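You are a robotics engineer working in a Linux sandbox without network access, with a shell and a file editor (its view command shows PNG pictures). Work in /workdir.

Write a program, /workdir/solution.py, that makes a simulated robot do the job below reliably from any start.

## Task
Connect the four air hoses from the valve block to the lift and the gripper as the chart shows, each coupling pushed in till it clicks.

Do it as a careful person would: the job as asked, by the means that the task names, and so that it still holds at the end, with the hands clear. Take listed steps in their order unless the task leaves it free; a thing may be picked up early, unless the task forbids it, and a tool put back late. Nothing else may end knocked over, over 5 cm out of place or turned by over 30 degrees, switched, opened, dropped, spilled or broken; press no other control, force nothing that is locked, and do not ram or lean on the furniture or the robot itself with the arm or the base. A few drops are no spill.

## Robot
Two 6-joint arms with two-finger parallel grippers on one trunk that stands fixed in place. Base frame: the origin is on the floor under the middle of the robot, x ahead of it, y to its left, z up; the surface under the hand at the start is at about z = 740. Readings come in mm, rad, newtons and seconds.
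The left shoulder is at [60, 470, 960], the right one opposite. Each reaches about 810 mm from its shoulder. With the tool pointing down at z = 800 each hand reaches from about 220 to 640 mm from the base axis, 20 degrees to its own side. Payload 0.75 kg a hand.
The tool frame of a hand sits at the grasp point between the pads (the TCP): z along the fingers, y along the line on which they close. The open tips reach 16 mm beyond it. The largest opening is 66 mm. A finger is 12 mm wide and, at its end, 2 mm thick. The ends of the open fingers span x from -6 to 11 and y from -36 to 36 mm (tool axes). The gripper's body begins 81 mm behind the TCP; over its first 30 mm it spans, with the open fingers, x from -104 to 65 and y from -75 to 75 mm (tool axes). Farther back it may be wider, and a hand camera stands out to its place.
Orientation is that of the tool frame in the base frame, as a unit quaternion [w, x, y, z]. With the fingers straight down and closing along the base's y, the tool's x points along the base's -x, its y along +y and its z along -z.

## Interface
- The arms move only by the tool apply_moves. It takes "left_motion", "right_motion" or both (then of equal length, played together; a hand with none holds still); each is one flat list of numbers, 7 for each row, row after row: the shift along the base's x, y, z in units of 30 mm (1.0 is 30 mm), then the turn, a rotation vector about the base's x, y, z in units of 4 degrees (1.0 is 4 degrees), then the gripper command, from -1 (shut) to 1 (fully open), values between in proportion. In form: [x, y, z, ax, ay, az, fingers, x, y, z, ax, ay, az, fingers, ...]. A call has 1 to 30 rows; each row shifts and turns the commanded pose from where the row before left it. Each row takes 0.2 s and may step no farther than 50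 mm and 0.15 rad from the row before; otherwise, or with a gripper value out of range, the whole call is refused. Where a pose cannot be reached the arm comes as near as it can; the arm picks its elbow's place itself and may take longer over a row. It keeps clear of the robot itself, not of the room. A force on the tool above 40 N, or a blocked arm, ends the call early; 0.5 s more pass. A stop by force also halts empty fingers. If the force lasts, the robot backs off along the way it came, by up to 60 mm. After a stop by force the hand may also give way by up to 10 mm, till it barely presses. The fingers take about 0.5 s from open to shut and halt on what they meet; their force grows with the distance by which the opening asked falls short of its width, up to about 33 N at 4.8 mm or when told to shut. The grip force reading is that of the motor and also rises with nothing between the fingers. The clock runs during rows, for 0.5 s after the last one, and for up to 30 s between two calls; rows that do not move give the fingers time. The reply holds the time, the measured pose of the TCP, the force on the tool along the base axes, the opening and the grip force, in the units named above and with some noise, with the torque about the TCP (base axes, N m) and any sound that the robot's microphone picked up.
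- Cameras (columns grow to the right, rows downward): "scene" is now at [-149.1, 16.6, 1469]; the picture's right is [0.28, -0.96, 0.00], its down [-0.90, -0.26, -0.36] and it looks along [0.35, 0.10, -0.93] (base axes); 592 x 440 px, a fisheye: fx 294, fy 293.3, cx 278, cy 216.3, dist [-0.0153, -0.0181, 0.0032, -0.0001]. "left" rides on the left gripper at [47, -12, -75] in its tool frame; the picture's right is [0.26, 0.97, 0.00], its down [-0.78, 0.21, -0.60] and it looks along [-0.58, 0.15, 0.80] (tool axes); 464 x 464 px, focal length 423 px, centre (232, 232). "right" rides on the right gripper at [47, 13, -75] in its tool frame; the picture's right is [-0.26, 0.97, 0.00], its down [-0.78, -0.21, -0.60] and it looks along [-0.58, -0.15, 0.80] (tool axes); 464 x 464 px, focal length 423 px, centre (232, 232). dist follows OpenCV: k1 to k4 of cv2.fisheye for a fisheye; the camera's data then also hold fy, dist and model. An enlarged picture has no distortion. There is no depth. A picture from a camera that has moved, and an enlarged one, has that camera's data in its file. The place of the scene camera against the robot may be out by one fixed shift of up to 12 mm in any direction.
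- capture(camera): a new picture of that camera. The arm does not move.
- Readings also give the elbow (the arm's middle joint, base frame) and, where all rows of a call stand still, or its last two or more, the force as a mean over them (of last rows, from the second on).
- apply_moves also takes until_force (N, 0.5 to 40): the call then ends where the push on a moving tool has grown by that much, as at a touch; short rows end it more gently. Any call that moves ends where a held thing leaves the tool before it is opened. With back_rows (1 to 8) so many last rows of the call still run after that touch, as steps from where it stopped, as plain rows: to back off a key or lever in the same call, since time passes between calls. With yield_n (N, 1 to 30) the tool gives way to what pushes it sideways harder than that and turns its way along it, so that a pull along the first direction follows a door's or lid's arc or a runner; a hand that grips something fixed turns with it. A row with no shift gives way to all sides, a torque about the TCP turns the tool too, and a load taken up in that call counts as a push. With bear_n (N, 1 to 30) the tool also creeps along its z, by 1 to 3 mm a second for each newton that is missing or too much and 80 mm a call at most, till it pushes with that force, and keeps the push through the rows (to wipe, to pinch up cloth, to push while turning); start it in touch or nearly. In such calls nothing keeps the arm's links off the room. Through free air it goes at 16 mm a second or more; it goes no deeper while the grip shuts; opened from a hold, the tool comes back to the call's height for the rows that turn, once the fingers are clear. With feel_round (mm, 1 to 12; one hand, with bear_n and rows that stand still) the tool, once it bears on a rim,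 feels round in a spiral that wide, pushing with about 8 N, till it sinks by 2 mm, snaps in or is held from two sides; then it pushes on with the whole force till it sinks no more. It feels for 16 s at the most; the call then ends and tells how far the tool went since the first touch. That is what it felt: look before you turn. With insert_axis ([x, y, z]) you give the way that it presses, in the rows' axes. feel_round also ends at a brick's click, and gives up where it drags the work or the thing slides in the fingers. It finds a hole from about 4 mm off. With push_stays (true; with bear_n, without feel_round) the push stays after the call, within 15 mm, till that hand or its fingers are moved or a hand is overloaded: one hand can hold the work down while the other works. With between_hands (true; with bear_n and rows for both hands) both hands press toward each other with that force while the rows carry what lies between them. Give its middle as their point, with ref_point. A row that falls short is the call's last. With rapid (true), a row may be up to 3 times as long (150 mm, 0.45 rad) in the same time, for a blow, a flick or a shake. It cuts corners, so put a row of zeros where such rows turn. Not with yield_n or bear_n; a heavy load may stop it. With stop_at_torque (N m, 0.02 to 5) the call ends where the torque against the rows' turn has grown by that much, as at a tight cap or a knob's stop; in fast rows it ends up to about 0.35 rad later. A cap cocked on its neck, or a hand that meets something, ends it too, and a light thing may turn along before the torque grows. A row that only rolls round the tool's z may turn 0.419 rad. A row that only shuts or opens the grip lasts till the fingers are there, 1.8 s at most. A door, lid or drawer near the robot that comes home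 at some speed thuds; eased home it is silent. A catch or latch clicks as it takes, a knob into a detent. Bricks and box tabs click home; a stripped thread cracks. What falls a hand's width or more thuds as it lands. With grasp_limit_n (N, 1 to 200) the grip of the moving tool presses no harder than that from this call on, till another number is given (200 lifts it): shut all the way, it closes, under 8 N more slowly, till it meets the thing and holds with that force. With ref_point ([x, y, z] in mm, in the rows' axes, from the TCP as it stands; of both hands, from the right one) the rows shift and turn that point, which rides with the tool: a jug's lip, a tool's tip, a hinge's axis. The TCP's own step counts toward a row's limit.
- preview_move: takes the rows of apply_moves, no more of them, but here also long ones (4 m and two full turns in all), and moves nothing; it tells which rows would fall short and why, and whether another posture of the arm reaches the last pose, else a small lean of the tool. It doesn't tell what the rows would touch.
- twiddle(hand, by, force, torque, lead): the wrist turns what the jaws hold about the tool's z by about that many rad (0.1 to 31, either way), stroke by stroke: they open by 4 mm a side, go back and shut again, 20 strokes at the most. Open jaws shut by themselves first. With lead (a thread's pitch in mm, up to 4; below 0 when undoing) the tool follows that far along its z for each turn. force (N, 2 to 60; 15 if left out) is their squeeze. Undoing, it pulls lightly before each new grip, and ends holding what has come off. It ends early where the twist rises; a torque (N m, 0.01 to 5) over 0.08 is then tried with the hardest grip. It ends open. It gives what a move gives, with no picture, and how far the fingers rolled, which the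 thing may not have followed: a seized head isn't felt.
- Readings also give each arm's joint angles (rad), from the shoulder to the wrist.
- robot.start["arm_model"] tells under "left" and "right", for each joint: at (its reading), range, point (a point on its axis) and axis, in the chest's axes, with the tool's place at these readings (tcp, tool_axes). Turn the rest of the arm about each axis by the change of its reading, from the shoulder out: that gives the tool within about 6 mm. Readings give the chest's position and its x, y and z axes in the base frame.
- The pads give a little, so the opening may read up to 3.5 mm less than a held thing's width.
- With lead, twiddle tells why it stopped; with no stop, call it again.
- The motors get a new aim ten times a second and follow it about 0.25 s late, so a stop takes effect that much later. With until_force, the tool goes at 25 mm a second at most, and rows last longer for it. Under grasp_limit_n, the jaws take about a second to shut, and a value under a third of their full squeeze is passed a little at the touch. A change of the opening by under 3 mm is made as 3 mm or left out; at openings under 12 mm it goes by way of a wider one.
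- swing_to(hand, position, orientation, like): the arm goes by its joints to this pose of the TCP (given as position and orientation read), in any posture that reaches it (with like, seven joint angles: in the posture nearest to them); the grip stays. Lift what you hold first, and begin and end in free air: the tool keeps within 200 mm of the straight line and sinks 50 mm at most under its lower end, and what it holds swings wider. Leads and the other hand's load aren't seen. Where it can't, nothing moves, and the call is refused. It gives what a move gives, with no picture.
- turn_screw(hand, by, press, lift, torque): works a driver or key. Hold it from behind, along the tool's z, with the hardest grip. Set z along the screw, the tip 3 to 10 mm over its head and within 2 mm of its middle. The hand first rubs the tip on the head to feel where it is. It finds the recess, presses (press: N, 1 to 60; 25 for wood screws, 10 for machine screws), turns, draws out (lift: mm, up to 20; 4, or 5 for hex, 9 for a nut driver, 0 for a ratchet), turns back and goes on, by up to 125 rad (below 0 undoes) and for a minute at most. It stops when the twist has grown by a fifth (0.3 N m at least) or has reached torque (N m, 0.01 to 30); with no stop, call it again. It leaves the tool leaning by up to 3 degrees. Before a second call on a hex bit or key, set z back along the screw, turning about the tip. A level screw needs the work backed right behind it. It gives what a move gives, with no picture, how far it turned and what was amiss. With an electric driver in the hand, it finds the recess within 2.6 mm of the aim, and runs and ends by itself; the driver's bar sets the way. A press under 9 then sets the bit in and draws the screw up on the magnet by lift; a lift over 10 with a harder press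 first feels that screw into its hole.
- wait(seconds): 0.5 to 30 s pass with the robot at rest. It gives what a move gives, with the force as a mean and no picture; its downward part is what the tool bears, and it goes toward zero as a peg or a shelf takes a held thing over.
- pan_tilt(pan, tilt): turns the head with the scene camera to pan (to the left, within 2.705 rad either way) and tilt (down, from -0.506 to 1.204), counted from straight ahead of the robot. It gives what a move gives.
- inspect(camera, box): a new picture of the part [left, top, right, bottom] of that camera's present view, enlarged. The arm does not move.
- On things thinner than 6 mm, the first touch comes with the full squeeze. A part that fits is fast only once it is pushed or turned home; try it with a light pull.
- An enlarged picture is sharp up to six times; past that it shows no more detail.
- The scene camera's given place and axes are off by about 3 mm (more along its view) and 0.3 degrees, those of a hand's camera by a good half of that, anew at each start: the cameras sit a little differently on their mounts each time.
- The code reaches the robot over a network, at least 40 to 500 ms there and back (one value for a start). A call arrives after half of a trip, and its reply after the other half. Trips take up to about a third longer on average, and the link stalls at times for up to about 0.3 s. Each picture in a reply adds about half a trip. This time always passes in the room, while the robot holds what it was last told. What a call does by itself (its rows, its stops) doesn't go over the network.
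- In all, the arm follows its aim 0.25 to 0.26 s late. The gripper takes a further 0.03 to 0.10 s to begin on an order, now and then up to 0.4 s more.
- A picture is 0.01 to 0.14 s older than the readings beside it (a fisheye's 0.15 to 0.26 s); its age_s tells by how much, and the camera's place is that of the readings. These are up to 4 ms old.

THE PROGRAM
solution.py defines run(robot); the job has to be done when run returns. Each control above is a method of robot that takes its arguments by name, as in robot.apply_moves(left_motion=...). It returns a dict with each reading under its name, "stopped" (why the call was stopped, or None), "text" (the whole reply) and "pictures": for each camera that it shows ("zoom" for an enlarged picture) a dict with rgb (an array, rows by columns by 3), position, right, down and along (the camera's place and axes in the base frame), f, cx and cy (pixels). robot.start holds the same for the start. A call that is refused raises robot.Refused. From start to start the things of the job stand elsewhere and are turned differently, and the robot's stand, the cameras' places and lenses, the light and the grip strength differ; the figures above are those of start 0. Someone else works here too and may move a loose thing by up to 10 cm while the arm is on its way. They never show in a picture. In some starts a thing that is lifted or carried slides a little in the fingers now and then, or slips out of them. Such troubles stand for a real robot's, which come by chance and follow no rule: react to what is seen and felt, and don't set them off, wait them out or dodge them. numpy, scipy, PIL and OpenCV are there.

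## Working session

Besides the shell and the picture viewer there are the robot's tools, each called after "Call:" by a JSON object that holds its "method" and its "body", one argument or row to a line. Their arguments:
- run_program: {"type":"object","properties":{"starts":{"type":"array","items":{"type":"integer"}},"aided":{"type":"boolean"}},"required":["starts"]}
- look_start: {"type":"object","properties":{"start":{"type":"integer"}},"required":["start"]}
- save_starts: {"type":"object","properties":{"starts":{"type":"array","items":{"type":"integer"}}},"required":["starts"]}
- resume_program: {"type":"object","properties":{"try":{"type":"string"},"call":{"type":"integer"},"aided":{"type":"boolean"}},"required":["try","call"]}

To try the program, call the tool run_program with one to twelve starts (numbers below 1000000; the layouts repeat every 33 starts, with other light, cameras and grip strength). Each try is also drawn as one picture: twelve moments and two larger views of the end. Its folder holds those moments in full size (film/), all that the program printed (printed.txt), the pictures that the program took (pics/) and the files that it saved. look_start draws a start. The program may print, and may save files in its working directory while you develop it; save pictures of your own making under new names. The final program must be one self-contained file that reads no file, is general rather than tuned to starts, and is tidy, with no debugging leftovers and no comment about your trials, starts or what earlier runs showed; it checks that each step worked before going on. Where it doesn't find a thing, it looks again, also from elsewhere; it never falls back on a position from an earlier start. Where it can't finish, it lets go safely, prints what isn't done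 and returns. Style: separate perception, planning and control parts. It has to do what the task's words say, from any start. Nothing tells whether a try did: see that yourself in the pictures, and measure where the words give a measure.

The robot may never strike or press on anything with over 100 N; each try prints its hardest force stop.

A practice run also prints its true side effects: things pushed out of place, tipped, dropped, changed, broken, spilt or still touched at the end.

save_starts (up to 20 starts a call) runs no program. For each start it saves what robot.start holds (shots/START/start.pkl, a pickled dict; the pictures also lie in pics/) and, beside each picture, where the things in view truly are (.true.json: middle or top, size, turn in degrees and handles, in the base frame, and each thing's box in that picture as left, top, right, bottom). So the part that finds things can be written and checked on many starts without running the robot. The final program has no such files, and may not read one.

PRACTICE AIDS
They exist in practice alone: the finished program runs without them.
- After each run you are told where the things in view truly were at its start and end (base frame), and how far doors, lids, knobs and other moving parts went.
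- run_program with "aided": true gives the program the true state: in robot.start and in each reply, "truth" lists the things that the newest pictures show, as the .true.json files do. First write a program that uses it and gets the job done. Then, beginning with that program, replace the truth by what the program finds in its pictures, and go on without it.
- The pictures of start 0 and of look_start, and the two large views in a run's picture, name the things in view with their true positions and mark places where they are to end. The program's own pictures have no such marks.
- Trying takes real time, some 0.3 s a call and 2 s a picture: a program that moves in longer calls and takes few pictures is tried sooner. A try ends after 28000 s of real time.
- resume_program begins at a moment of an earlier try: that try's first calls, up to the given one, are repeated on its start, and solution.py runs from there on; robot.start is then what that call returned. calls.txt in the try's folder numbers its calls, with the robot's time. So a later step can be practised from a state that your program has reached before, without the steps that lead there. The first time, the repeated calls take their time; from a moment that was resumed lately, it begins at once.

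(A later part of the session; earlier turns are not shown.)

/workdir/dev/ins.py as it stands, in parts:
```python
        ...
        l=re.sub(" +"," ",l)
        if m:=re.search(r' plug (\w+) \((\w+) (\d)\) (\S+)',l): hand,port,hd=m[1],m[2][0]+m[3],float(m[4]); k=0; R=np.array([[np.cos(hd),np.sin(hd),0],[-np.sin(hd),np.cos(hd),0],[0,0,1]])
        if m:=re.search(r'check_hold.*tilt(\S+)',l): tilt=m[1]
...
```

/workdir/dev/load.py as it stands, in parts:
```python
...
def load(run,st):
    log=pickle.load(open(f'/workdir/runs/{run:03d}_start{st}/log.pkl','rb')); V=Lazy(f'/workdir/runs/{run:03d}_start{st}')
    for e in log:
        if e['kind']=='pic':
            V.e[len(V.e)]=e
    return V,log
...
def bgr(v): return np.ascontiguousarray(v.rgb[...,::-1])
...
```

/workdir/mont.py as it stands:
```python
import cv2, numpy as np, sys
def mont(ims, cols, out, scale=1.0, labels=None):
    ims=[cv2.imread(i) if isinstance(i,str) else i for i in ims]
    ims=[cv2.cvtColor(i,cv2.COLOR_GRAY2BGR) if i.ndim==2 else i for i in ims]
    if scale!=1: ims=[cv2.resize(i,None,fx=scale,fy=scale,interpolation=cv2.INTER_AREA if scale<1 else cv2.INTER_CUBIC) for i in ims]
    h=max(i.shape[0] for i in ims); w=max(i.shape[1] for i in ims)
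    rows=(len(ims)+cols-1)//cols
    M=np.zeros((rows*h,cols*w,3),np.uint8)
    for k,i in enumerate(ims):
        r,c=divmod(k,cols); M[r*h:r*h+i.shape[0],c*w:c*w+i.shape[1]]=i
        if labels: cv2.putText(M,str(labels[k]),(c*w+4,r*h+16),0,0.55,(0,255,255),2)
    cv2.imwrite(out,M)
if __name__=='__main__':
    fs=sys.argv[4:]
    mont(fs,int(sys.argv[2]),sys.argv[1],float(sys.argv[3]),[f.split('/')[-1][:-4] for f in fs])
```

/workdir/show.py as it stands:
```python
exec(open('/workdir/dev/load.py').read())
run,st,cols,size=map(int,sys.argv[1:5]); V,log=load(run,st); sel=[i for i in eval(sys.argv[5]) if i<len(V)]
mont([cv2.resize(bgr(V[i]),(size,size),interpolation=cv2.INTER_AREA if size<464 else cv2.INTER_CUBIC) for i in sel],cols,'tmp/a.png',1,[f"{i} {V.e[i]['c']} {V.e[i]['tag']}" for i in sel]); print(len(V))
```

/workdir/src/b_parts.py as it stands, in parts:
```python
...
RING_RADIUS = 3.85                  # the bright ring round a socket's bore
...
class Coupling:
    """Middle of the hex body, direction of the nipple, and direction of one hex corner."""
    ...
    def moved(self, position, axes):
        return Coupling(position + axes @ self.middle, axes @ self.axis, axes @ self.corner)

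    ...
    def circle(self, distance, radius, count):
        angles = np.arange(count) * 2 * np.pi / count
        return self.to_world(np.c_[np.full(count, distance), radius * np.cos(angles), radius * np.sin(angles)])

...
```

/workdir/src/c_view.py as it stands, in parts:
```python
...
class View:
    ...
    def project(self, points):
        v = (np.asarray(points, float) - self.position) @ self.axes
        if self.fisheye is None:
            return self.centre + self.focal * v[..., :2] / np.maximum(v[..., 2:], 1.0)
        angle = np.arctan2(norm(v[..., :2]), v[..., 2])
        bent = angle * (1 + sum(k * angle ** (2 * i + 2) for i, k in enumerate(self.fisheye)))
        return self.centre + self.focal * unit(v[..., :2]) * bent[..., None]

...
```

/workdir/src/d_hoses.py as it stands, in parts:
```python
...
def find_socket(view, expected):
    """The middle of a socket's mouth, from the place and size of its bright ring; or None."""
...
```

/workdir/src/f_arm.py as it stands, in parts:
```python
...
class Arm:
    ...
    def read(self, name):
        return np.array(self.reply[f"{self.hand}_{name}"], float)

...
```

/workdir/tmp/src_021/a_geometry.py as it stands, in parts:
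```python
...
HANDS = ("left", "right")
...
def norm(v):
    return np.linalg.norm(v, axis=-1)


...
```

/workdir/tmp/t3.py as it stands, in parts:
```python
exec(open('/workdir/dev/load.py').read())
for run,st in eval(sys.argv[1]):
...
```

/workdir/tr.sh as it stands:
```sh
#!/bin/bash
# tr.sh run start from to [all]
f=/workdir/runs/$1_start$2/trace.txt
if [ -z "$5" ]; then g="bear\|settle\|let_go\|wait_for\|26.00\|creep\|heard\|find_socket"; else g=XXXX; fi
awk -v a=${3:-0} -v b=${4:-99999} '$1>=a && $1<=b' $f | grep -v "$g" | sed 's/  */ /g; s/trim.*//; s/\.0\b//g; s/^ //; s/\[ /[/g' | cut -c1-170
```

View /workdir/runs/023_start0/film.png

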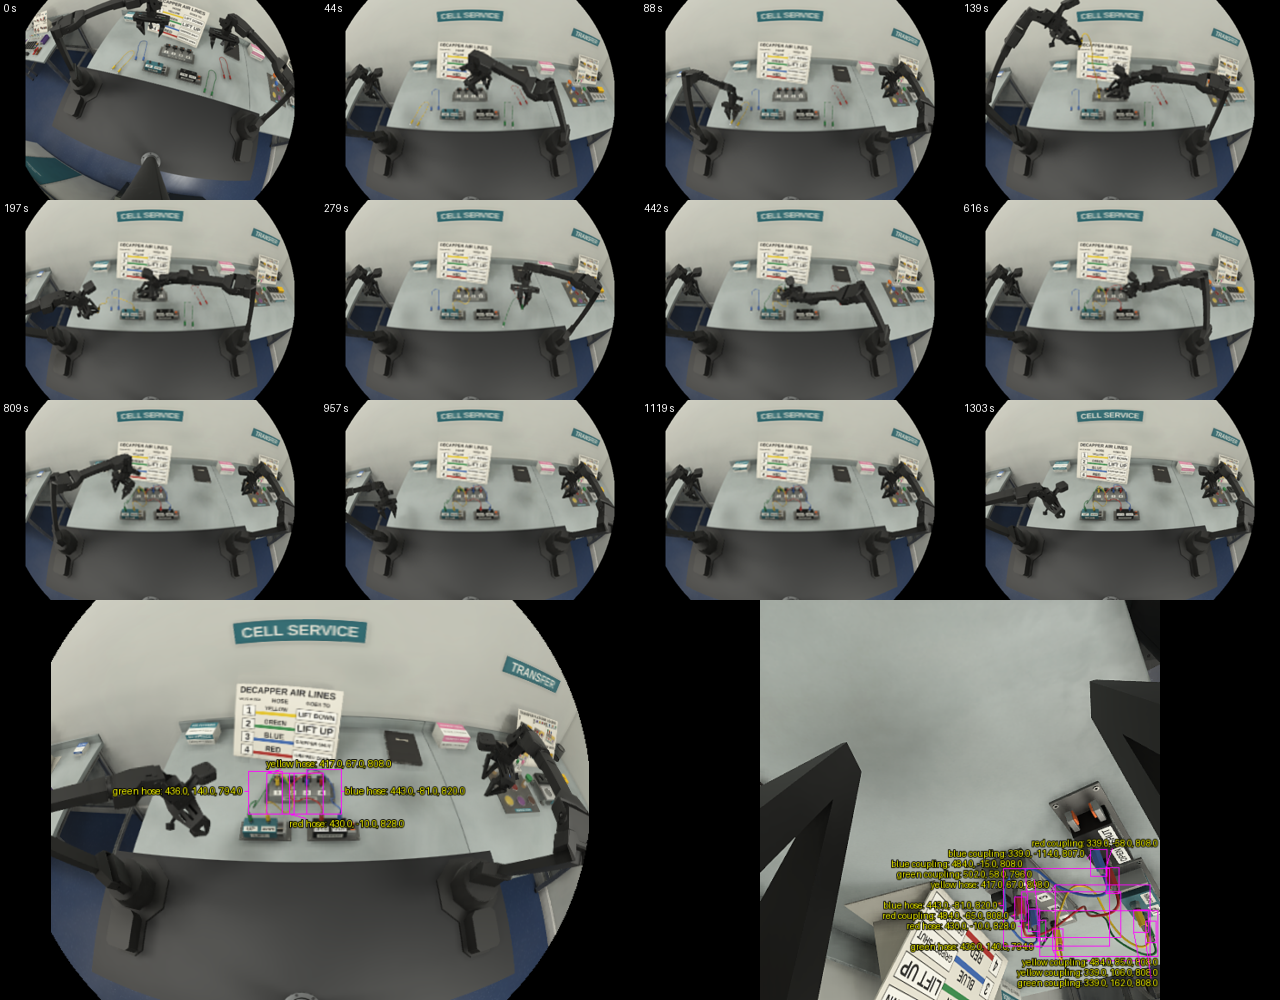

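```bash
cd /workdir; grep -n "plug right (valve 1)" runs/023_start0/trace.txt; a=$(grep "plug right (valve 1)" runs/023_start0/trace.txt | awk '{print $1}'); ./tr.sh 023 0 $a $((a+45)) all | cut -c1-150; grep -h "find_socket" runs/023*/trace.txt | sed 's/.*-> //; s/  */ /g; s/\[ /[/g; s/^\[[^]]*\] //' | tr '\n' ' '
```

```text
48 94 p23 grip left 0 -> 12.40 miss[-0.5 1. 1.7]
49 98.5 p23 take_other_end left
59 133 p28 look_for right [330. 70. 956.3] 200 -> ((V26 V27) (C[322.3 56.4 958.9][-0.04 0.02 -1. ])) 
59 133 p28 take G(r in[-0. 1. 0.02] t35 f1 o32 c4.1) C[322.3 56.4 958.9][-0.04 0.02 -1. ] (V26 V27)
65 147.2 p29 grip right 0 -> 11.00 miss[0. -0.5 -0.3]
67 148.9 p30 check_hold left -> C[1.5 -1.2 14.4][0.89 0.01 0.46] tilt27.6 along3.4 tip[25.4 -1.1 26.9]
68 148.9 p31 check_hold right -> C[3.4 -0.5 13. ][0.82 -0. 0.58] tilt35.4 along2.7 tip[25.4 -0.5 28.6]
68 148.9 p31 plug right (lift 1) 1.55
74 165.5 p32 check_hold right -> C[3.3 -0.4 12.9][0.81 0. 0.58] tilt35.7 along2.7 tip[25.2 -0.4 28.7]
75 165.5 p33 hose_at_nipple V32 C[341.3 102.3 833.5][0. 0.01 -1. ] -> True 
75 165.5 p33 stir right C[3.3 -0.4 12.9][0.81 0. 0.58] 
78 174.4 p34 check_hold right -> C[3.4 -0.4 12.9][0.81 0. 0.58] tilt35.8 along2.7 tip[25.3 -0.4 28.7]
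79 174.4 p35 hose_at_nipple V34 C[341.7 98.8 831.7][0. -0. -1.] -> True 
89 191 p35 push_home True
90 191 p36 protrusion V35 yellow [342.5 101.4 797.7] -> -0.51 
95 204.8 p37 check_hold left -> C[1.6 -1.2 14.3][0.88 0.01 0.47] tilt27.9 along3.4 tip[25.4 -1.1 26.9]
95 204.8 p37 plug left (valve 0) -1.09
99 216.6 p38 check_hold left -> C[1.6 -1.2 14.5][0.89 0. 0.46] tilt27.1 along3.3 tip[25.6 -1.1 26.8]
100 216.6 p39 hose_at_nipple V38 C[487. 78.7 831. ][-0.01 0.01 -1. ] -> False 
111 236.5 p39 push_home True
112 236.5 p40 protrusion V39 yellow [487.2 77.1 798.7] -> -1.01 
115 247.6 p40 connect green
115 247.6 p40 pick_up 
123 257.7 p46 look_for right [267.8 -216.5 748.3] 240 -> ((V44 V45) (C[266.4 -217.8 748.2][-0.99 0.14 0.07] C[258.8 -268.6 748.3][-0.98 0.15 0.08])) 
123 257.7 p46 take G(r in[-0.08 0.01 -1. ] t35 f1 o32 c3.3) C[258.8 -268.6 748.3][-0.98 0.15 0.08] (V44 V45)
130 274.9 p47 grip right 0 -> 12.40 miss[-0.5 -1.1 0.9]
131 279.4 p47 take_other_end right
145 323.9 p55 look_for left [330. -70. 956.3] 200 -> ((V53 V54) (C[330.9 -64.7 963.3][-0.02 -0.04 -1. ])) 
145 323.9 p55 take G(l in[0. -1. 0.04] t35 f1 o32 c4.2) C[330.9 -64.7 963.3][-0.02 -0.04 -1. ] (V53 V54)
153 342.6 p56 grip left 0 -> 11.20 miss[0.9 -0.3 0.3]
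155 344.2 p57 check_hold left -> C[1.4 -1.2 14.6][0.88 -0. 0.47] tilt28.3 along3.4 tip[25.2 -1.2 27.4]
156 344.2 p58 check_hold right -> C[2.3 -0.5 13. ][0.88 0. 0.47] tilt28 along3.3 tip[26.2 -0.4 25.7]
156 344.2 p58 plug left (lift 0) -1.53
160 356 p59 check_hold left -> C[1.4 -1.5 14.6][0.88 0. 0.48] tilt28.6 along3.4 tip[25.1 -1.4 27.6]
161 356 p60 hose_at_nipple V59 C[343.2 158.6 831.8][-0. -0.01 -1. ] -> True 
161 356 p60 stir left C[1.4 -1.5 14.6][0.88 0. 0.48] 
164 364.9 p61 check_hold left -> C[1.3 -1.3 14.7][0.88 0. 0.48] tilt28.8 along3.4 tip[25. -1.2 27.7]
165 364.9 p62 hose_at_nipple V61 C[343.6 158.9 833.2][-0. -0.01 -1. ] -> True 
174 380.1 p62 push_home True
175 380.1 p63 protrusion V62 green [343.3 157.5 798.1] -> -1.44 
179 390.2 p64 check_hold right -> C[2.3 -0.4 13.1][0.88 0. 0.47] tilt28.3 along3.3 tip[26. -0.4 25.9]
179 390.2 p64 plug right (valve 1) 0.51
184 403.3 p65 check_hold right -> C[2.4 -0.5 13.1][0.88 0. 0.47] tilt28 along3.2 tip[26.2 -0.5 25.8]
185 403.3 p66 hose_at_nipple V65 C[486.7 29.5 833. ][0. -0. -1.] -> True 
185 403.3 p66 stir right C[2.4 -0.5 13.1][0.88 0. 0.47] 
189 414.5 p67 check_hold right -> C[2.4 -0.5 13. ][0.88 0. 0.47] tilt28 along3.2 tip[26.2 -0.4 25.7]
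190 414.5 p68 hose_at_nipple V67 C[490.9 34. 832.9][0. 0.01 -1. ] -> True 
209 445.2 p68 push_home True
210 445.2 p69 protrusion V68 green [496.7 34.2 794.1] -> -0.50 
214 460.1 p69 connect red
214 460.1 p69 pick_up 
222 470.7 p75 look_for right [432.3 -405.8 748.3] 240 -> ((V73 V74) (C[432.5 -406.2 747.5][-0.98 -0.2 -0.01] C[422.1 -355.6 747.5][-0.98 -0.2 0.01])) 
222 470.7 p75 take G(r in[0.01 0. -1. ] t35 f1 o32 c4.3) C[432.5 -406.2 747.5][-0.98 -0.2 -0.01] (V73 V74)
229 488 p76 grip right 0 -> 12.60 miss[-0.1 -0.2 1.6]
230 492.5 p76 take_other_end right
241 528.4 p81 look_for left [330. -70. 956.3] 200 -> ((V79 V80) (C[326.5 -65.2 966.8][-0.02 -0.06 -1. ])) 
241 528.4 p81 take G(l in[0. -1. 0.06] t35 f1 o32 c4.6) C[326.5 -65.2 966.8][-0.02 -0.06 -1. ] (V79 V80)
248 545 p82 grip left 0 -> 11.00 miss[-1.2 -0.6 -0.6]
250 546.7 p83 check_hold left -> C[2. -1.1 11.4][0.84 -0.01 0.54] tilt32.4 along4.6 tip[24.8 -1.3 25.9]
251 546.7 p84 check_hold right -> C[2.1 -0.5 13.1][0.84 0. 0.55] tilt33.1 along3.6 tip[24.8 -0.4 27.9]
251 546.7 p84 plug left (gripper 0) -0.73
256 562.3 p85 check_hold left -> C[2.1 -1.1 11.4][0.84 -0. 0.54] tilt32.7 along4.5 tip[24.9 -1.2 26. ]
257 562.3 p86 hose_at_nipple V85 C[340.3 -63. 831.6][0.01 0. -1. ] -> False 
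266 578.6 p86 push_home True
267 578.6 p87 protrusion V86 red [339.9 -63.8 798.9] -> -1.45 
272 593.3 p88 check_hold right -> C[2.2 -0.4 13.1][0.84 0. 0.54] tilt32.4 along3.5 tip[25. -0.3 27.5]
272 593.3 p88 plug right (valve 3) 1.10
277 607.2 p89 check_hold right -> C[2.3 -0.5 13.1][0.84 0. 0.54] tilt32.5 along3.4 tip[25. -0.4 27.6]
278 607.2 p90 hose_at_nipple V89 C[486.1 -69.2 834.3][-0. 0. -1.] -> False 
288 624.6 p90 push_home True
289 624.6 p91 protrusion V90 red [485.3 -71.8 799. ] -> -1.63 
292 636 p91 connect blue
292 636 p91 pick_up 
300 646.2 p97 look_for left [382.6 268.4 748.3] 240 -> ((V95 V96) (C[390.3 218.3 747.8][-0.99 -0.15 0.05] C[382.6 269.2 747.7][-0.99 -0.15 0.05])) 
300 646.2 p97 take G(l in[-0.05 -0.01 -1. ] t35 f1 o32 c5.1) C[382.6 269.2 747.7][-0.99 -0.15 0.05] (V95 V96)
306 660.7 p98 grip left 0 -> 12.60 miss[0.6 0. 2.4]
307 665.1 p98 take_other_end left
317 698.3 p103 look_for right [330. 70. 956.3] 200 -> ((V101 V102) (C[344. 74.9 965. ][-0.04 -0. -1. ])) 
317 698.3 p103 take G(r in[0.71 0.71 -0.03] t35 f1 o32 c5.1) C[344. 74.9 965. ][-0.04 -0. -1. ] (V101 V102)
323 709.4 p104 grip right 0 -> 11.00 miss[-0.2 1.5 0. ]
325 711.1 p105 check_hold left -> C[3.2 -1.2 14.4][0.87 -0.01 0.5 ] tilt29.8 along1.9 tip[26.6 -1.4 27.8]
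326 711.1 p106 check_hold right -> C[3.9 -0.4 11.8][0.81 0.01 0.59] tilt36.1 along3 tip[25.7 -0.1 27.7]
326 711.1 p106 plug left (valve 2) -0.33
331 726.4 p107 check_hold left -> C[3.2 -1.2 14.2][0.86 -0. 0.51] tilt30.8 along2 tip[26.4 -1.3 28.1]
332 726.4 p108 hose_at_nipple V107 C[485.8 -20.1 828.5][0.01 0. -1. ] -> False 
342 744 p108 push_home True
343 744 p109 protrusion V108 blue [485.8 -23.1 798.9] -> -1.25 
348 758.2 p110 check_hold right -> C[3.9 -0.4 11.9][0.82 0. 0.57] tilt34.9 along2.8 tip[26.1 -0.3 27.4]
348 758.2 p110 plug right (gripper 1) 1.33
352 770 p111 check_hold right -> C[3.9 -0.5 12.4][0.84 -0. 0.54] tilt32.7 along2.4 tip[26.6 -0.6 27. ]
353 770 p112 hose_at_nipple V111 C[341.5 -117.5 829.9][-0.01 -0.04 -1. ] -> False 
364 789.9 p112 push_home True
365 789.9 p113 protrusion V112 blue [340.9 -118.6 797.5] -> -0.31 
368 800.5 p113 inspect_plugs 
371 800.5 p116 protrusion V115 yellow [343.2 101.2 797.6] -> -0.76 
371 800.5 p116 protrusion V114 yellow [487.5 79.4 797.6] -> -0.95 
371 800.5 p116 protrusion V115 green [343.6 157.2 797.6] -> -0.58 
371 800.5 p116 protrusion V114 green [487.1 29.4 797.6] -> inf 
371 800.5 p116 protrusion V113 blue [341.4 -118.4 797.6] -> -0.78 
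371 800.5 p116 protrusion V114 blue [486.7 -20.6 797.6] -> -0.79 
371 800.5 p116 protrusion V113 red [341.8 -62.4 797.6] -> -0.79 
371 800.5 p116 protrusion V114 red [486.4 -70.6 797.6] -> -0.84 
371 800.5 p116 connect yellow
371 800.5 p116 connect green
371 800.5 p116 pick_up 
381 815.9 p123 look_for left [380.9 170.6 748.3] 240 -> ((V120 V121 V122) ()) 
385 823.6 p125 look_for left [440.2 157.7 748.3] 240 -> ((V123 V124) (C[503.5 54.4 801.1][-0.15 -0.67 -0.73])) 
389 832.3 p127 look_for left [599.6 96.1 741.3] 240 -> ((V125 V126) (C[506.7 39.1 782. ][0.38 -0.47 -0.8 ])) 
391 837.5 p128 look_for left [240. 500. 741.3] 240 -> ((V127) ()) 
393 841.6 p129 look_for left [240. 300. 741.3] 240 -> ((V128) ()) 
395 845.2 p130 look_for left [240. 100. 741.3] 240 -> ((V129) ()) 
398 856.1 p131 look_for right [240. -100. 741.3] 240 -> ((V130) ()) 
400 859.7 p132 look_for right [240. -300. 741.3] 240 -> ((V131) ()) 
402 863.7 p133 look_for right [240. -500. 741.3] 240 -> ((V132) ()) 
405 873.5 p134 look_for left [450. 500. 741.3] 240 -> ((V133) ()) 
407 876.9 p135 look_for left [450. 300. 741.3] 240 -> ((V134) ()) 
413 888.9 p138 look_for left [450. 100. 741.3] 240 -> ((V135 V136 V137) (C[506.1 54. 798.3][-0.49 -0.67 -0.56])) 
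420 907.8 p141 look_for right [450. -100. 741.3] 240 -> ((V138 V139 V140) (C[501.6 50.7 806.8][-0.73 -0.68 0.11])) 
422 911.4 p142 look_for right [450. -300. 741.3] 240 -> ((V141) ()) 
424 914.8 p143 look_for right [450. -500. 741.3] 240 -> ((V142) ()) 
424 914.8 p143 SETBACK no coupling lies within reach
424 914.8 p143 recover 
427 921.7 p143 pick_up 
437 935 p150 look_for left [381.1 170.6 748.3] 240 -> ((V147 V148 V149) ()) 
441 942.7 p152 look_for left [440.2 157.7 748.3] 240 -> ((V150 V151) (C[504.3 53.9 799.4][-0.18 -0.68 -0.71])) 
445 951.2 p154 look_for left [599.6 96.1 741.3] 240 -> ((V152 V153) (C[505.8 40.9 784.8][0.39 -0.46 -0.8 ])) 
447 956.6 p155 look_for left [240. 500. 741.3] 240 -> ((V154) ()) 
449 960.6 p156 look_for left [240. 300. 741.3] 240 -> ((V155) ()) 
451 964.2 p157 look_for left [240. 100. 741.3] 240 -> ((V156) ()) 
454 975.1 p158 look_for right [240. -100. 741.3] 240 -> ((V157) ()) 
456 978.7 p159 look_for right [240. -300. 741.3] 240 -> ((V158) ()) 
458 982.5 p160 look_for right [240. -500. 741.3] 240 -> ((V159) ()) 
461 992.2 p161 look_for left [450. 500. 741.3] 240 -> ((V160) ()) 
469 1007.6 p165 look_for left [450. 300. 741.3] 240 -> ((V161 V162 V163 V164) ()) 
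475 1020 p168 look_for left [450. 100. 741.3] 240 -> ((V165 V166 V167) (C[506.1 54.1 798.5][-0.47 -0.68 -0.56])) 
482 1038.9 p171 look_for right [450. -100. 741.3] 240 -> ((V168 V169 V170) ()) 
484 1042.5 p172 look_for right [450. -300. 741.3] 240 -> ((V171) ()) 
486 1045.8 p173 look_for right [450. -500. 741.3] 240 -> ((V172) ()) 
486 1045.8 p173 SETBACK no coupling lies within reach
486 1045.8 p173 recover 
489 1052.7 p173 pick_up 
499 1066 p180 look_for left [381.1 170.6 748.3] 240 -> ((V177 V178 V179) ()) 
503 1073.8 p182 look_for left [440.2 157.7 748.3] 240 -> ((V180 V181) (C[504.2 53.9 799.8][-0.19 -0.67 -0.72])) 
507 1082.2 p184 look_for left [599.6 96.1 741.3] 240 -> ((V182 V183) (C[501.8 47.8 794.7][0.57 -0.45 -0.69])) 
509 1087.5 p185 look_for left [240. 500. 741.3] 240 -> ((V184) ()) 
511 1091.6 p186 look_for left [240. 300. 741.3] 240 -> ((V185) ()) 
513 1095.2 p187 look_for left [240. 100. 741.3] 240 -> ((V186) ()) 
516 1106.1 p188 look_for right [240. -100. 741.3] 240 -> ((V187) ()) 
518 1109.8 p189 look_for right [240. -300. 741.3] 240 -> ((V188) ()) 
520 1113.6 p190 look_for right [240. -500. 741.3] 240 -> ((V189) ()) 
523 1123.3 p191 look_for left [450. 500. 741.3] 240 -> ((V190) ()) 
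525 1126.7 p192 look_for left [450. 300. 741.3] 240 -> ((V191) ()) 
531 1138.6 p195 look_for left [450. 100. 741.3] 240 -> ((V192 V193 V194) (C[506.3 54.2 798.2][-0.48 -0.67 -0.57])) 
538 1157.5 p198 look_for right [450. -100. 741.3] 240 -> ((V195 V196 V197) ()) 
540 1160.9 p199 look_for right [450. -300. 741.3] 240 -> ((V198) ()) 
542 1164.4 p200 look_for right [450. -500. 741.3] 240 -> ((V199) ()) 
542 1164.4 p200 SETBACK no coupling lies within reach
542 1164.4 p200 recover 
545 1171.1 p200 pick_up 
555 1184.2 p207 look_for left [381.1 170.6 748.3] 240 -> ((V204 V205 V206) ()) 
559 1191.9 p209 look_for left [440.2 157.7 748.3] 240 -> ((V207 V208) (C[503.9 54.3 800.3][-0.18 -0.68 -0.71])) 
563 1200.3 p211 look_for left [599.6 96.1 741.3] 240 -> ((V209 V210) (C[506.6 39.6 782.2][0.43 -0.45 -0.79])) 
565 1205.6 p212 look_for left [240. 500. 741.3] 240 -> ((V211) ()) 
567 1209.6 p213 look_for left [240. 300. 741.3] 240 -> ((V212) ()) 
569 1213.3 p214 look_for left [240. 100. 741.3] 240 -> ((V213) ()) 
572 1224.2 p215 look_for right [240. -100. 741.3] 240 -> ((V214) ()) 
574 1227.8 p216 look_for right [240. -300. 741.3] 240 -> ((V215) ()) 
576 1231.6 p217 look_for right [240. -500. 741.3] 240 -> ((V216) ()) 
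579 1241.3 p218 look_for left [450. 500. 741.3] 240 -> ((V217) ()) 
581 1244.8 p219 look_for left [450. 300. 741.3] 240 -> ((V218) ()) 
587 1256.7 p222 look_for left [450. 100. 741.3] 240 -> ((V219 V220 V221) (C[506.2 54.3 798.5][-0.48 -0.67 -0.57])) 
594 1275.7 p225 look_for right [450. -100. 741.3] 240 -> ((V222 V223 V224) ()) 
596 1279.3 p226 look_for right [450. -300. 741.3] 240 -> ((V225) ()) 
598 1282.7 p227 look_for right [450. -500. 741.3] 240 -> ((V226) ()) 
598 1282.7 p227 SETBACK no coupling lies within reach
598 1282.7 p227 recover 
601 1289.4 p227 pick_up 
610 1302.6 p233 END cpu 54 wall 1908 plugged 7
[-1. -0.9 0.8] [0.3 1. -0.7] [-0.3 -2.2 1.1] [-0.3 0.7 0.9] [0. -0.4 -0.4] [5. 3. -1.6] [4.5 1.8 -1.9] [-1.9 -1.3 1.3] [-1.1 -1.2 1.4] [-0.9 -2.5 1.3] [-0.4 -0.2 -0.1] [1.7 -0.9 -0.7] [0.2 0.2 0. ] [0.1 0.2 -0.1] [0. 0.1 0.1] [-0.1 -0.3 -0.1] [0.1 0.3 0.1] [0.1 -5. -3.5] [-1.5 4.9 2.6] None  None  [1.3 -0.1 0. ] [2.2 0. -0.9] [-0.4 0.2 -0.3] [1.5 -1.3 -1. ] [-1.2 0.8 -0.3] [-0.4 0.5 -0.6] [-2.4 -2.7 1.7] [1.6 2.1 -1.4] [0.7 -0.6 -0.4] [-1.7 1.2 1. ] [-0.9 -1. 0.7] [-0.2 -2.8 1.6] [-0.2 0.8 -0.6] [0.3 2.4 -1.3] [-0.4 -2.7 1.2] [0.4 3.3 -1.3] [1. 5.2 -2.9] [-1. -5.3 2.7] [-1.3 -0.5 0.6] [-0.7 3.3 1. ] [0.5 -1.8 -0.7] [0.3 -1. -0.2] [-0.1 0.3 -0.2] [-3.1 0.1 1.7] [0.2 -0.1 -0.3] [-2.5 0.7 0.6] [0.1 -0.1 -0.5] [-0.9 -1.2 0.9] [2.4 -3. -0.4] [-1.1 1. 0.5] [-4.9 1.5 2.1] [2. -0.7 -0.9] [0.1 0.4 0.7] [0. 0.4 0.2] [-0.7 -1. 1.4] [0.6 -0.3 0.1] [0.6 0.1 -0.5] [-0.2 0. 0.2] [-0.2 0. 0.1] [-0.4 0.6 1. ] [-0.1 -1.1 1. ] [0.2 1.2 0.5] [-0.1 -1.7 0.8] None  None  [-0.5 0.9 0.2] [-0. -0.1 -0.2] [0.1 -0. 0. ] [0.1 0.5 -0.2] [-0. -0.2 0.2] [0. -0. 0.] [-0. -0.3 0. ] [-0.1 0.3 -0.2] [0.2 0. 0.2] [-0.1 -0.5 0.1] [-0.7 1.4 -0.2] [-0.4 -0.3 0.2] [0.7 -1.9 0.2] [0.9 1.4 -0. ] [0.3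 -0.9 0.3] [1.8 -0.5 1.9] [0.1 -0.3 -0.5] [0.3 0.2 0.3] [-0.3 0.2 0.1] [-1.8 -2.2 1.1] [2.2 -0.3 0.4] [-0.7 -1.4 0.4] [-1.2 -0.5 -0.3] [0.8 -0.3 1.1] [-1.2 -0.5 -0.2] [0.5 -0.5 0.8] 
```

```bash
cd /workdir; sed -i 's/| cut -c1-170$/| cut -c1-170 | head -${N:-45}/' tr.sh; cat > dev/socks.py <<'E'
exec(open('/workdir/dev/load.py').read())
def sock_cases(runs):
    out=[]
    for d in sorted(sum((glob.glob(f'/workdir/runs/{r:03d}_start*') for r in runs),[])):
        run,st=map(int,re.findall(r'\d+',d.split('/')[-1])); V,log=load(run,st)
        for l in open(d+'/trace.txt'):
            l=re.sub(' +',' ',l)
            if m:=re.search(r' plug (\w+) \((\w+) (\d)\)',l): port=m[1][0]+m[2][0]+m[3]; first=None
            if m:=re.search(r'find_socket V(\d+) \[(.*?)\]',l):
                e=np.array(m[2].split(),float)
                if first is None: first=e
                i=int(m[1]); v=V[i]; h=v.camera
                out.append((f'{run}/{st}/{i} {port}',v,first,Coupling(*v.e['held'][h]).moved(*v.e['tool'][h])))
    return out
def ringim(v,pts,size=232):
    im=bgr(v); a=np.linspace(0,2*np.pi,13)[:-1]
    for p,col in zip(pts,((0,0,255),(0,255,0),(255,0,255))):
        if p is None: continue
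        for u in v.project(p+RING_RADIUS*np.c_[np.cos(a),np.sin(a),0*a]): cv2.circle(im,tuple(np.int32(u*16)),48,col,-1,cv2.LINE_AA,4)
    return cv2.resize(im,(size,size),interpolation=cv2.INTER_AREA)
E
cat > tmp/t4.py <<'E'
exec(open('/workdir/dev/socks.py').read())
C=sock_cases([23]); ims=[];names=[]
for n,v,e,c in C:
    s=find_socket(v,e)
    if s is None or norm(s-e)>3.1: ims.append(ringim(v,[e,s])); names.append(n)
print(len(C),len(ims)); mont(ims,7,'tmp/a.png',1,names)
E
python3 tmp/t4.py
```

```text
92 16
```

View /workdir/tmp/a.png

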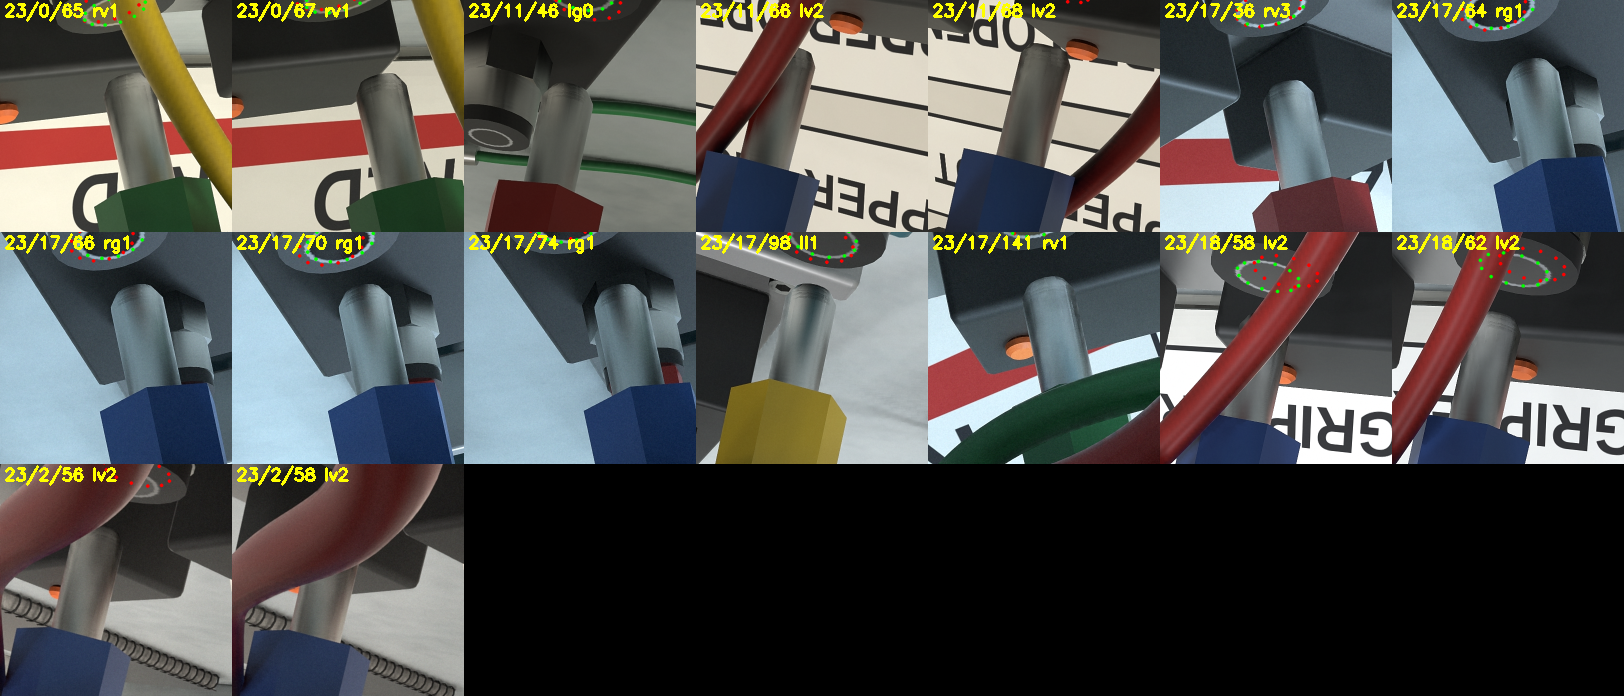

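```bash
cd /workdir; for d in runs/023*; do echo "$d snaps $(grep -c 'heard:.*snap' $d/trace.txt) pops $(grep -c 'heard:.*pop' $d/trace.txt) other: $(grep -o 'heard:.*' $d/trace.txt | grep -v 'snap' | cut -c1-40| sort | uniq -c | tr '\n' ' ') stirs $(grep -c stir $d/trace.txt)"; grep protrusion $d/trace.txt | awk '{printf "%s ",$NF}'; echo; done; grep -n -B3 -A12 "find_socket" tmp/src_021/g_job.py | head -40; python3 dev/ins.py 023_start2 023_start8 | sed 's/  */ /g; s/\[ /[/g; s/\.0\b//g; s/, /,/g; s/ s[0-9]\[.*first/ /' | cut -c1-200
```

```text
runs/023_start0 snaps 7 pops 0 other:  stirs 3
-0.51 -1.01 -1.44 -0.50 -1.45 -1.63 -1.25 -0.31 -0.76 -0.95 -0.58 inf -0.78 -0.79 -0.79 -0.84 
runs/023_start11 snaps 8 pops 0 other:  stirs 2
-0.99 -0.52 -1.42 -1.29 -0.58 -0.66 -1.06 -0.39 -0.51 -0.80 -0.68 -0.80 -0.61 -0.42 -0.43 -0.61 
runs/023_start17 snaps 8 pops 0 other:  stirs 1
-0.23 -0.36 -0.47 -0.44 -1.08 -0.36 -1.97 -0.22 -0.41 -0.56 -0.21 -0.45 -0.53 -0.77 -0.49 -0.79 
runs/023_start18 snaps 8 pops 0 other:  stirs 4
-1.01 -0.45 -1.33 -0.80 -0.58 -0.59 -0.45 -0.81 -0.61 -0.46 -0.53 -0.46 0.20 -0.57 -0.65 -0.57 
runs/023_start2 snaps 8 pops 0 other:  stirs 1
-0.87 -1.32 -0.82 -1.10 -0.88 -0.43 -0.48 -0.89 -0.71 -1.24 -1.25 -0.81 -0.57 -0.87 -0.78 -0.90 
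runs/023_start8 snaps 8 pops 0 other:  stirs 0
-1.28 -1.88 -0.84 -0.86 -0.81 -1.25 -0.89 -1.48 0.62 -0.97 -1.00 -0.54 -0.23 -0.70 -0.78 -0.13 
253-            self.driver.settle(hand, nipple_at(mouth + 7 * UP), -UP, arm.held.tip, 2.5)
254-            if self.check_hold(hand) is None or self.planner.insertion(hand, arm.held, socket, self.planner.room, heading)[1] is None:
255-                raise Setback("the coupling has shifted in the fingers")
256:            seen = find_socket(self.eyes.close_up(hand, mouth, 28), mouth)
257-            mouth = mouth if seen is None else seen
258-            aim = mouth + turn_z(heading) @ [*nudge, 0]
259-            self.driver.settle(hand, nipple_at(aim + 3 * UP), -UP, arm.held.tip, 1.0)
260-            self.driver.creep(hand, nipple_at(aim - 5 * UP), 5)
261-            if self.push_home(hand, port, aim, upright_pose(arm.held, heading, aim)[1]):
262-                self.let_go(hand)
263-                self.update_room()
264-                return self.park([hand])
265-            self.driver.follow({hand: [nipple_at(aim + 10 * UP)]}, 5)
266-        arm.firm = False
267-        raise Setback("the coupling won't go into its socket")
268-
023_start2
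 l g0 hd -35 t34.3 [1.5 0.2 -2.8] last[2.2 0.2 -13.1] Fmax17 n7 T[389,-108,818] 0 T[389,-108,808] 1 True
 r v3 hd 57 t32.6 [0.1 0.7 -2.8] last[0.1 0.8 -14.3] Fmax17 n7 T[534,-115,819] 0 T[534,-115,808] 0 True
 l v2 hd -63 t26 [0.8 0. -0.7] last[0.8 0.6 -1.1] Fmax8 n3 T[533,-64,820] 1 T[534,-64,819] 1 False
 l v2 hd -63 t27 [1. 0.4 -0.7] last[2. 0.9 -13.3] Fmax20 n9 T[533,-64,819] 1 T[534,-65,807] 0 True
 r g1 hd 73 t33.4 [1.7 -1.7 -0.9] last[2.5 -2.5 0.3] Fmax8 n3 T[392,-162,820] 1 T[393,-162,822] 1 False
 r g1 hd 73 t33.5 [0.4 0.8 -1.5] last[-0.3 1.3 -6.8] Fmax11 n4 T[389,-163,820] 1 T[389,-164,815] 1 False
 r g1 hd 73 t32.1 [2. 0.6 -0.9] last[2.4 -0.1 -0.8] Fmax8 n3 T[390,-162,820] 1 T[391,-161,820] 1 False
 r g1 hd 73 t32 [3.6 0.6 -0.6] last[3.6 0.6 -0.6] Fmax8 n3 T[391,-160,821] 1 T[391,-160,821] 1 False
 r g1 hd 73 t32 [-0.6 -0. -1.5] last[-0.9 1. -7.3] Fmax11 n4 T[390,-164,820] 1 T[389,-164,814] 0 False
 r g1 hd 73 t31.3 [1. -0.7 -0.8] last[1.3 -0.8 -0.7] Fmax8 n3 T[391,-163,820] 1 T[392,-163,820] 1 False
 r g1 hd 73 t31.5 [2.2 1.9 -0.7] last[2.5 1.8 -0.6] Fmax8 n3 T[389,-161,820] 1 T[390,-161,821] 1 False
 r g1 hd 73 t31.3 [1. -1. -0.6] last[1.3 -1. -0.6] Fmax8 n3 T[392,-163,820] 1 T[392,-163,821] 1 False
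 r g1 hd 73 t31.2 [3.9 0.4 -0.9] last[4.1 -1.5 -0.8] Fmax8 n3 T[391,-160,821] 1 T[393,-160,821] 1 False
 r g1 hd 73 t31.1 [-1. 1.3 -3.3] last[-0.6 1.4 -13.9] Fmax17 n7 T[389,-164,818] 1 T[389,-164,808] 1 True
 r l1 hd 33 t34.4 [1.6 1.7 -0.4] last[1.6 1.7 -0.5] Fmax8 n3 T[390,58,821] 1 T[390,59,821] 1 False
 r l1 hd 33 t34 [0.6 0.6 -1.3] last[-0.9 0.7 -13.7] Fmax20 n8 T[390,57,820] 1 T[389,56,808] 1 True
 l v0 hd -67 t33.2 [1.7 0.4 -1.8] last[2.2 0.7 -12.9] Fmax17 n7 T[534,35,818] 1 T[534,35,808] 1 True
 r v1 hd 4 t34.4 [-0.8 0.1 -3.8] last[-1.1 -0.1 -13.6] Fmax20 n8 T[534,-15,817] 1 T[533,-15,808] 2 True
 l l0 hd -67 t33.5 [1.6 0.5 -2.2] last[1.4 0.7 -13.6] Fmax20 n8 T[388,113,818] 2 T[389,112,808] 1 True
023_start8
 l g0 hd -86 t33.7 [0.8 0.5 -0.7] last[1.4 0.3 -1.1] Fmax8 n3 T[339,-156,820] 0 T[339,-157,820] 1 False
 l g0 hd -86 t33.4 [1.1 1.9 0. ] last[1.1 2.2 -0.2] Fmax8 n3 T[341,-157,820] 0 T[341,-157,820] 0 False
 l g0 hd -86 t32.5 [0.8 3.1 -0.3] last[0.9 3. -0.3] Fmax8 n3 T[342,-156,821] 1 T[342,-156,821] 1 False
 l g0 hd -86 t32.9 [2.5 0. -2.2] last[3. -0. -13.4] Fmax17 n7 T[339,-158,819] 1 T[339,-158,808] 0 True
 r v3 hd 56 t34.2 [0.9 0.7 -3.8] last[1.4 0.6 -14.1] Fmax17 n7 T[484,-165,818] 1 T[484,-165,807] 0 True
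 l v2 hd -69 t33.6 [0.9 -0.5 -2.6] last[1.1 -0.4 -13.4] Fmax20 n8 T[484,-115,818] 1 T[484,-115,808] 1 True
 r g1 hd 83 t36.1 [0.9 0.6 -2.1] last[0.2 1.3 -13.9] Fmax17 n7 T[339,-214,819] 1 T[339,-214,808] 1 True
 r v0 hd 22 t36 [0.2 0.8 -1.6] last[0.7 0.6 -13.4] Fmax20 n8 T[485,-15,819] 1 T[485,-15,808] 2 True
 l l1 hd -84 t35.1 [1. -0.2 -0.8] last[2.4 0.1 -13.4] Fmax17 n7 T[339,7,820] 0 T[339,6,807] 0 True
 r v1 hd 9 t34.3 [0. 0.2 -2.9] last[0. 0.3 -13.2] Fmax17 n7 T[484,-65,818] 1 T[484,-65,808] 0 True
 l l0 hd -75 t32.8 [1.8 -0.1 -3. ] last[2.6 0.2 -13.6] Fmax20 n8 T[339,63,818] 1 T[339,62,807] 0 True
```

```bash
cd /workdir; a=$(grep SETBACK runs/023_start8/trace.txt | awk '{print $1}'); N=32 ./tr.sh 023 8 $((a-22)) $((a+40)) | cut -c1-150; echo; a=$(grep SETBACK runs/023_start18/trace.txt | awk '{print $1}'); N=22 ./tr.sh 023 18 $((a-12)) $((a+40)) | cut -c1-150
```

```text
331 816.2 p117 check_hold left -> C[2.3 1.1 14.1][0.84 0. 0.55] tilt33.3 along2.9 tip[24.8 1.1 28.9]
332 816.2 p118 check_hold right -> C[4. -0.3 10.4][0.8 -0. 0.6] tilt36.8 along3.7 tip[25.7 -0.4 26.6]
332 816.2 p118 plug right (valve 0) 0.38
337 833.2 p119 check_hold right -> C[4.3 -0.2 10.4][0.81 -0. 0.59] tilt36 along3.5 tip[26.1 -0.2 26.3]
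338 833.2 p120 hose_at_nipple V119 C[488. -14.3 827.8][-0.02 -0. -1. ] -> False 
348 853.3 p120 push_home True
349 853.3 p121 protrusion V120 yellow [485.9 -15.5 795.1] -> -0.81 
352 862.7 p121 ! stopped in row 8 (right hand): the force on the tool passed its limit at 40 N (the readings are from after the stop); the commanded p
352 862.7 p121 SETBACK stopped in row 8 (right hand): the force on the tool passed its limit at 40 N (the readings are from after the stop); the comma
352 862.7 p121 recover 
358 875.5 p122 check_hold left -> None tilt33.3 along2.9 tip[24.8 1.1 28.9]
358 875.5 p122 lay_down left 
362 893.3 p122 pick_up 
367 898.3 p126 look_for right [539.6 -16.5 746.2] 240 -> (() ()) 
371 910.5 p128 look_for left [375.8 193.6 746.2] 240 -> ((V126 V127) (C[374.8 194.5 744.6][-0.52 0.85 -0.05])) 
371 910.5 p128 take G(l in[0.02 -0.04 -1. ] t35 f1 o32 c4.4) C[374.8 194.5 744.6][-0.52 0.85 -0.05] (V126 V127)
377 927.9 p129 grip left 0 -> 12.60 miss[-6.5 -5.8 2.5]
379 932.6 p130 check_hold left -> C[2.4 1.1 14. ][0.81 -0.01 0.58] tilt35.4 along2.9 tip[24.4 0.8 29.6]
379 932.6 p130 plug left (lift 1) -1.46
384 948.8 p131 check_hold left -> C[2.4 1.1 14.1][0.82 -0.01 0.58] tilt35.1 along2.8 tip[24.5 0.9 29.6]
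385 948.8 p132 hose_at_nipple V131 C[340.7 7.3 827.9][0. 0.01 -1. ] -> False 

215 432.4 p72 look_for left [248.9 298.2 747.7] 240 -> ((V70 V71) (C[261.8 297. 691.7][-0.08 0.92 -0.39] C[251.6 300. 747.4][-0.14 0.99 -0.01] C[232.4
215 432.4 p72 take G(l in[0. -0. -1.] t35 f1 o22 c7.9) C[232.4 288.7 747.3][-0.59 0.81 -0. ] (V70 V71)
222 449.9 p73 grip left 0 -> 12.20 miss[-1.4 -0.7 2.3]
223 451.6 p73 ! stopped in row 6 (left hand): the held thing left the tool; the commanded pose is now the measured one
223 451.6 p73 SETBACK stopped in row 6 (left hand): the held thing left the tool; the commanded pose is now the measured one
223 451.6 p73 recover 
229 464.4 p73 pick_up 
237 473.6 p79 look_for left [220.7 289.2 747.7] 240 -> ((V77 V78) (C[249.1 304.1 746.2][-0.15 0.99 0.02] C[220.9 291.1 746.9][-0.7 0.71 0.1 ])) 
237 473.6 p79 take G(l in[-0.07 0.07 -1. ] t35 f1 o32 c3.8) C[220.9 291.1 746.9][-0.7 0.71 0.1 ] (V77 V78)
243 488.1 p80 grip left 0 -> 12.70 miss[-2.7 0.5 2.5]
244 492.5 p80 take_other_end left
254 524.5 p85 look_for right [330. 70. 955.7] 200 -> ((V83 V84) (C[329.2 60.7 965.2][-0. -0.04 -1. ])) 
254 524.5 p85 take G(r in[0.71 0.71 -0.03] t35 f1 o32 c4.5) C[329.2 60.7 965.2][-0. -0.04 -1. ] (V83 V84)
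260 534.7 p86 grip right 0 -> 12.40 miss[0.6 -0.1 -0.8]
262 536.3 p87 check_hold left -> C[0.7 -1.4 12. ][0.85 -0. 0.52] tilt31.4 along5.3 tip[23.7 -1.5 26.1]
263 536.3 p88 check_hold right -> C[3.8 -0.3 12. ][0.82 0. 0.57] tilt35 along2.8 tip[26. -0.2 27.4]
263 536.3 p88 plug right (lift 1) 1.95
```

```bash
cd /workdir; ls runs/023_start8/film; cat > tmp/t5.py <<'E'
exec(open('/workdir/dev/load.py').read())
V,log=load(int(sys.argv[1]),int(sys.argv[2]))
for e in log:
    if int(sys.argv[3])<=e['n']<=int(sys.argv[4]) and e['kind']!='pic':
        r=e['r']; print(e['n'],r['time_s'],*[f"{h[0]}{np.round(r[h+'_position']).astype(int)} F{np.round(r[h+'_contact_force']).astype(int)} g{r[h+'_finger_gap']}" for h in HANDS],[(k[0],len(v)//7) for k,v in e['kw'].items() if 'motion' in k],[(t['centre'],t['tilt']) for t in (r.get('truth') or []) if t['name']==sys.argv[5]+' coupling'])
E
python3 tmp/t5.py 23 8 346 358 yellow | sed 's/  */ /g; s/\.0\b//g'; python3 show.py 23 8 4 400 "[118,120,121,122]"
```

```text
00_0s.png
01_48s.png
02_88s.png
03_141s.png
04_203s.png
05_290s.png
06_360s.png
07_500s.png
08_699s.png
09_876s.png
10_1028s.png
11_1174s.png
346 849.9 l[357 137 970] F[0 0 1] g12.6 r[474 -7 820] F[ 1 -2 17] g10.9 [('r', 4)] [([485, -15, 808], 2), ([358, 133, 957], 28)]
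347 851.6 l[357 138 970] F[ 0 0 -1] g12.6 r[474 -6 820] F[-8 -9 19] g10.9 [('r', 4)] [([485, -15, 808], 2), ([357, 133, 957], 28)]
348 853.3 l[357 138 970] F[0 1 0] g12.6 r[473 -6 820] F[-9 -9 6] g10.9 [('r', 4)] [([485, -15, 808], 2), ([358, 133, 957], 28)]
350 855.9 l[357 138 970] F[0 0 1] g12.6 r[473 -6 819] F[-2 -5 2] g26 [('r', 3)] [([484, -15, 808], 1), ([358, 133, 956], 28)]
351 860.2 l[357 137 970] F[0 0 0] g12.6 r[440 -22 943] F[ 2 2 -8] g26 [('r', 17)] [([483, -15, 808], 3), ([358, 134, 956], 28)]
352 862.7 l[352 119 979] F[ 1 -4 1] g11.1 r[450 -84 932] F[ 0 4 -5] g31.9 [('r', 16)] [([483, -17, 808], 8), ([355, 113, 965], 74)]
353 863.8 l[352 120 979] F[ 0 1 -1] g10.9 r[447 -80 931] F[-2 0 -4] g30.2 [] [([483, -17, 808], 7), ([355, 114, 965], 74)]
354 865.8 l[352 120 980] F[ 0 -1 -1] g10.9 r[447 -80 931] F[-2 0 -3] g30 [('l', 5)] [([483, -17, 808], 7), ([355, 114, 965], 74)]
355 867 l[352 120 980] F[ 1 0 -1] g10.9 r[447 -80 931] F[ 2 3 -3] g29.8 [] [([483, -17, 808], 7), ([355, 114, 966], 74)]
356 869.5 l[352 120 980] F[0 0 0] g10.9 r[416 -86 964] F[ 3 6 -2] g26 [('r', 8)] [([483, -16, 809], 3), ([355, 114, 966], 74)]
357 875.5 l[351 118 981] F[ 0 0 -1] g10.9 r[ 299 -524 1020] F[ 5 -1 2] g25.8 [('r', 25)] [([484, -15, 809], 1), ([353, 112, 967], 73)]
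158
```

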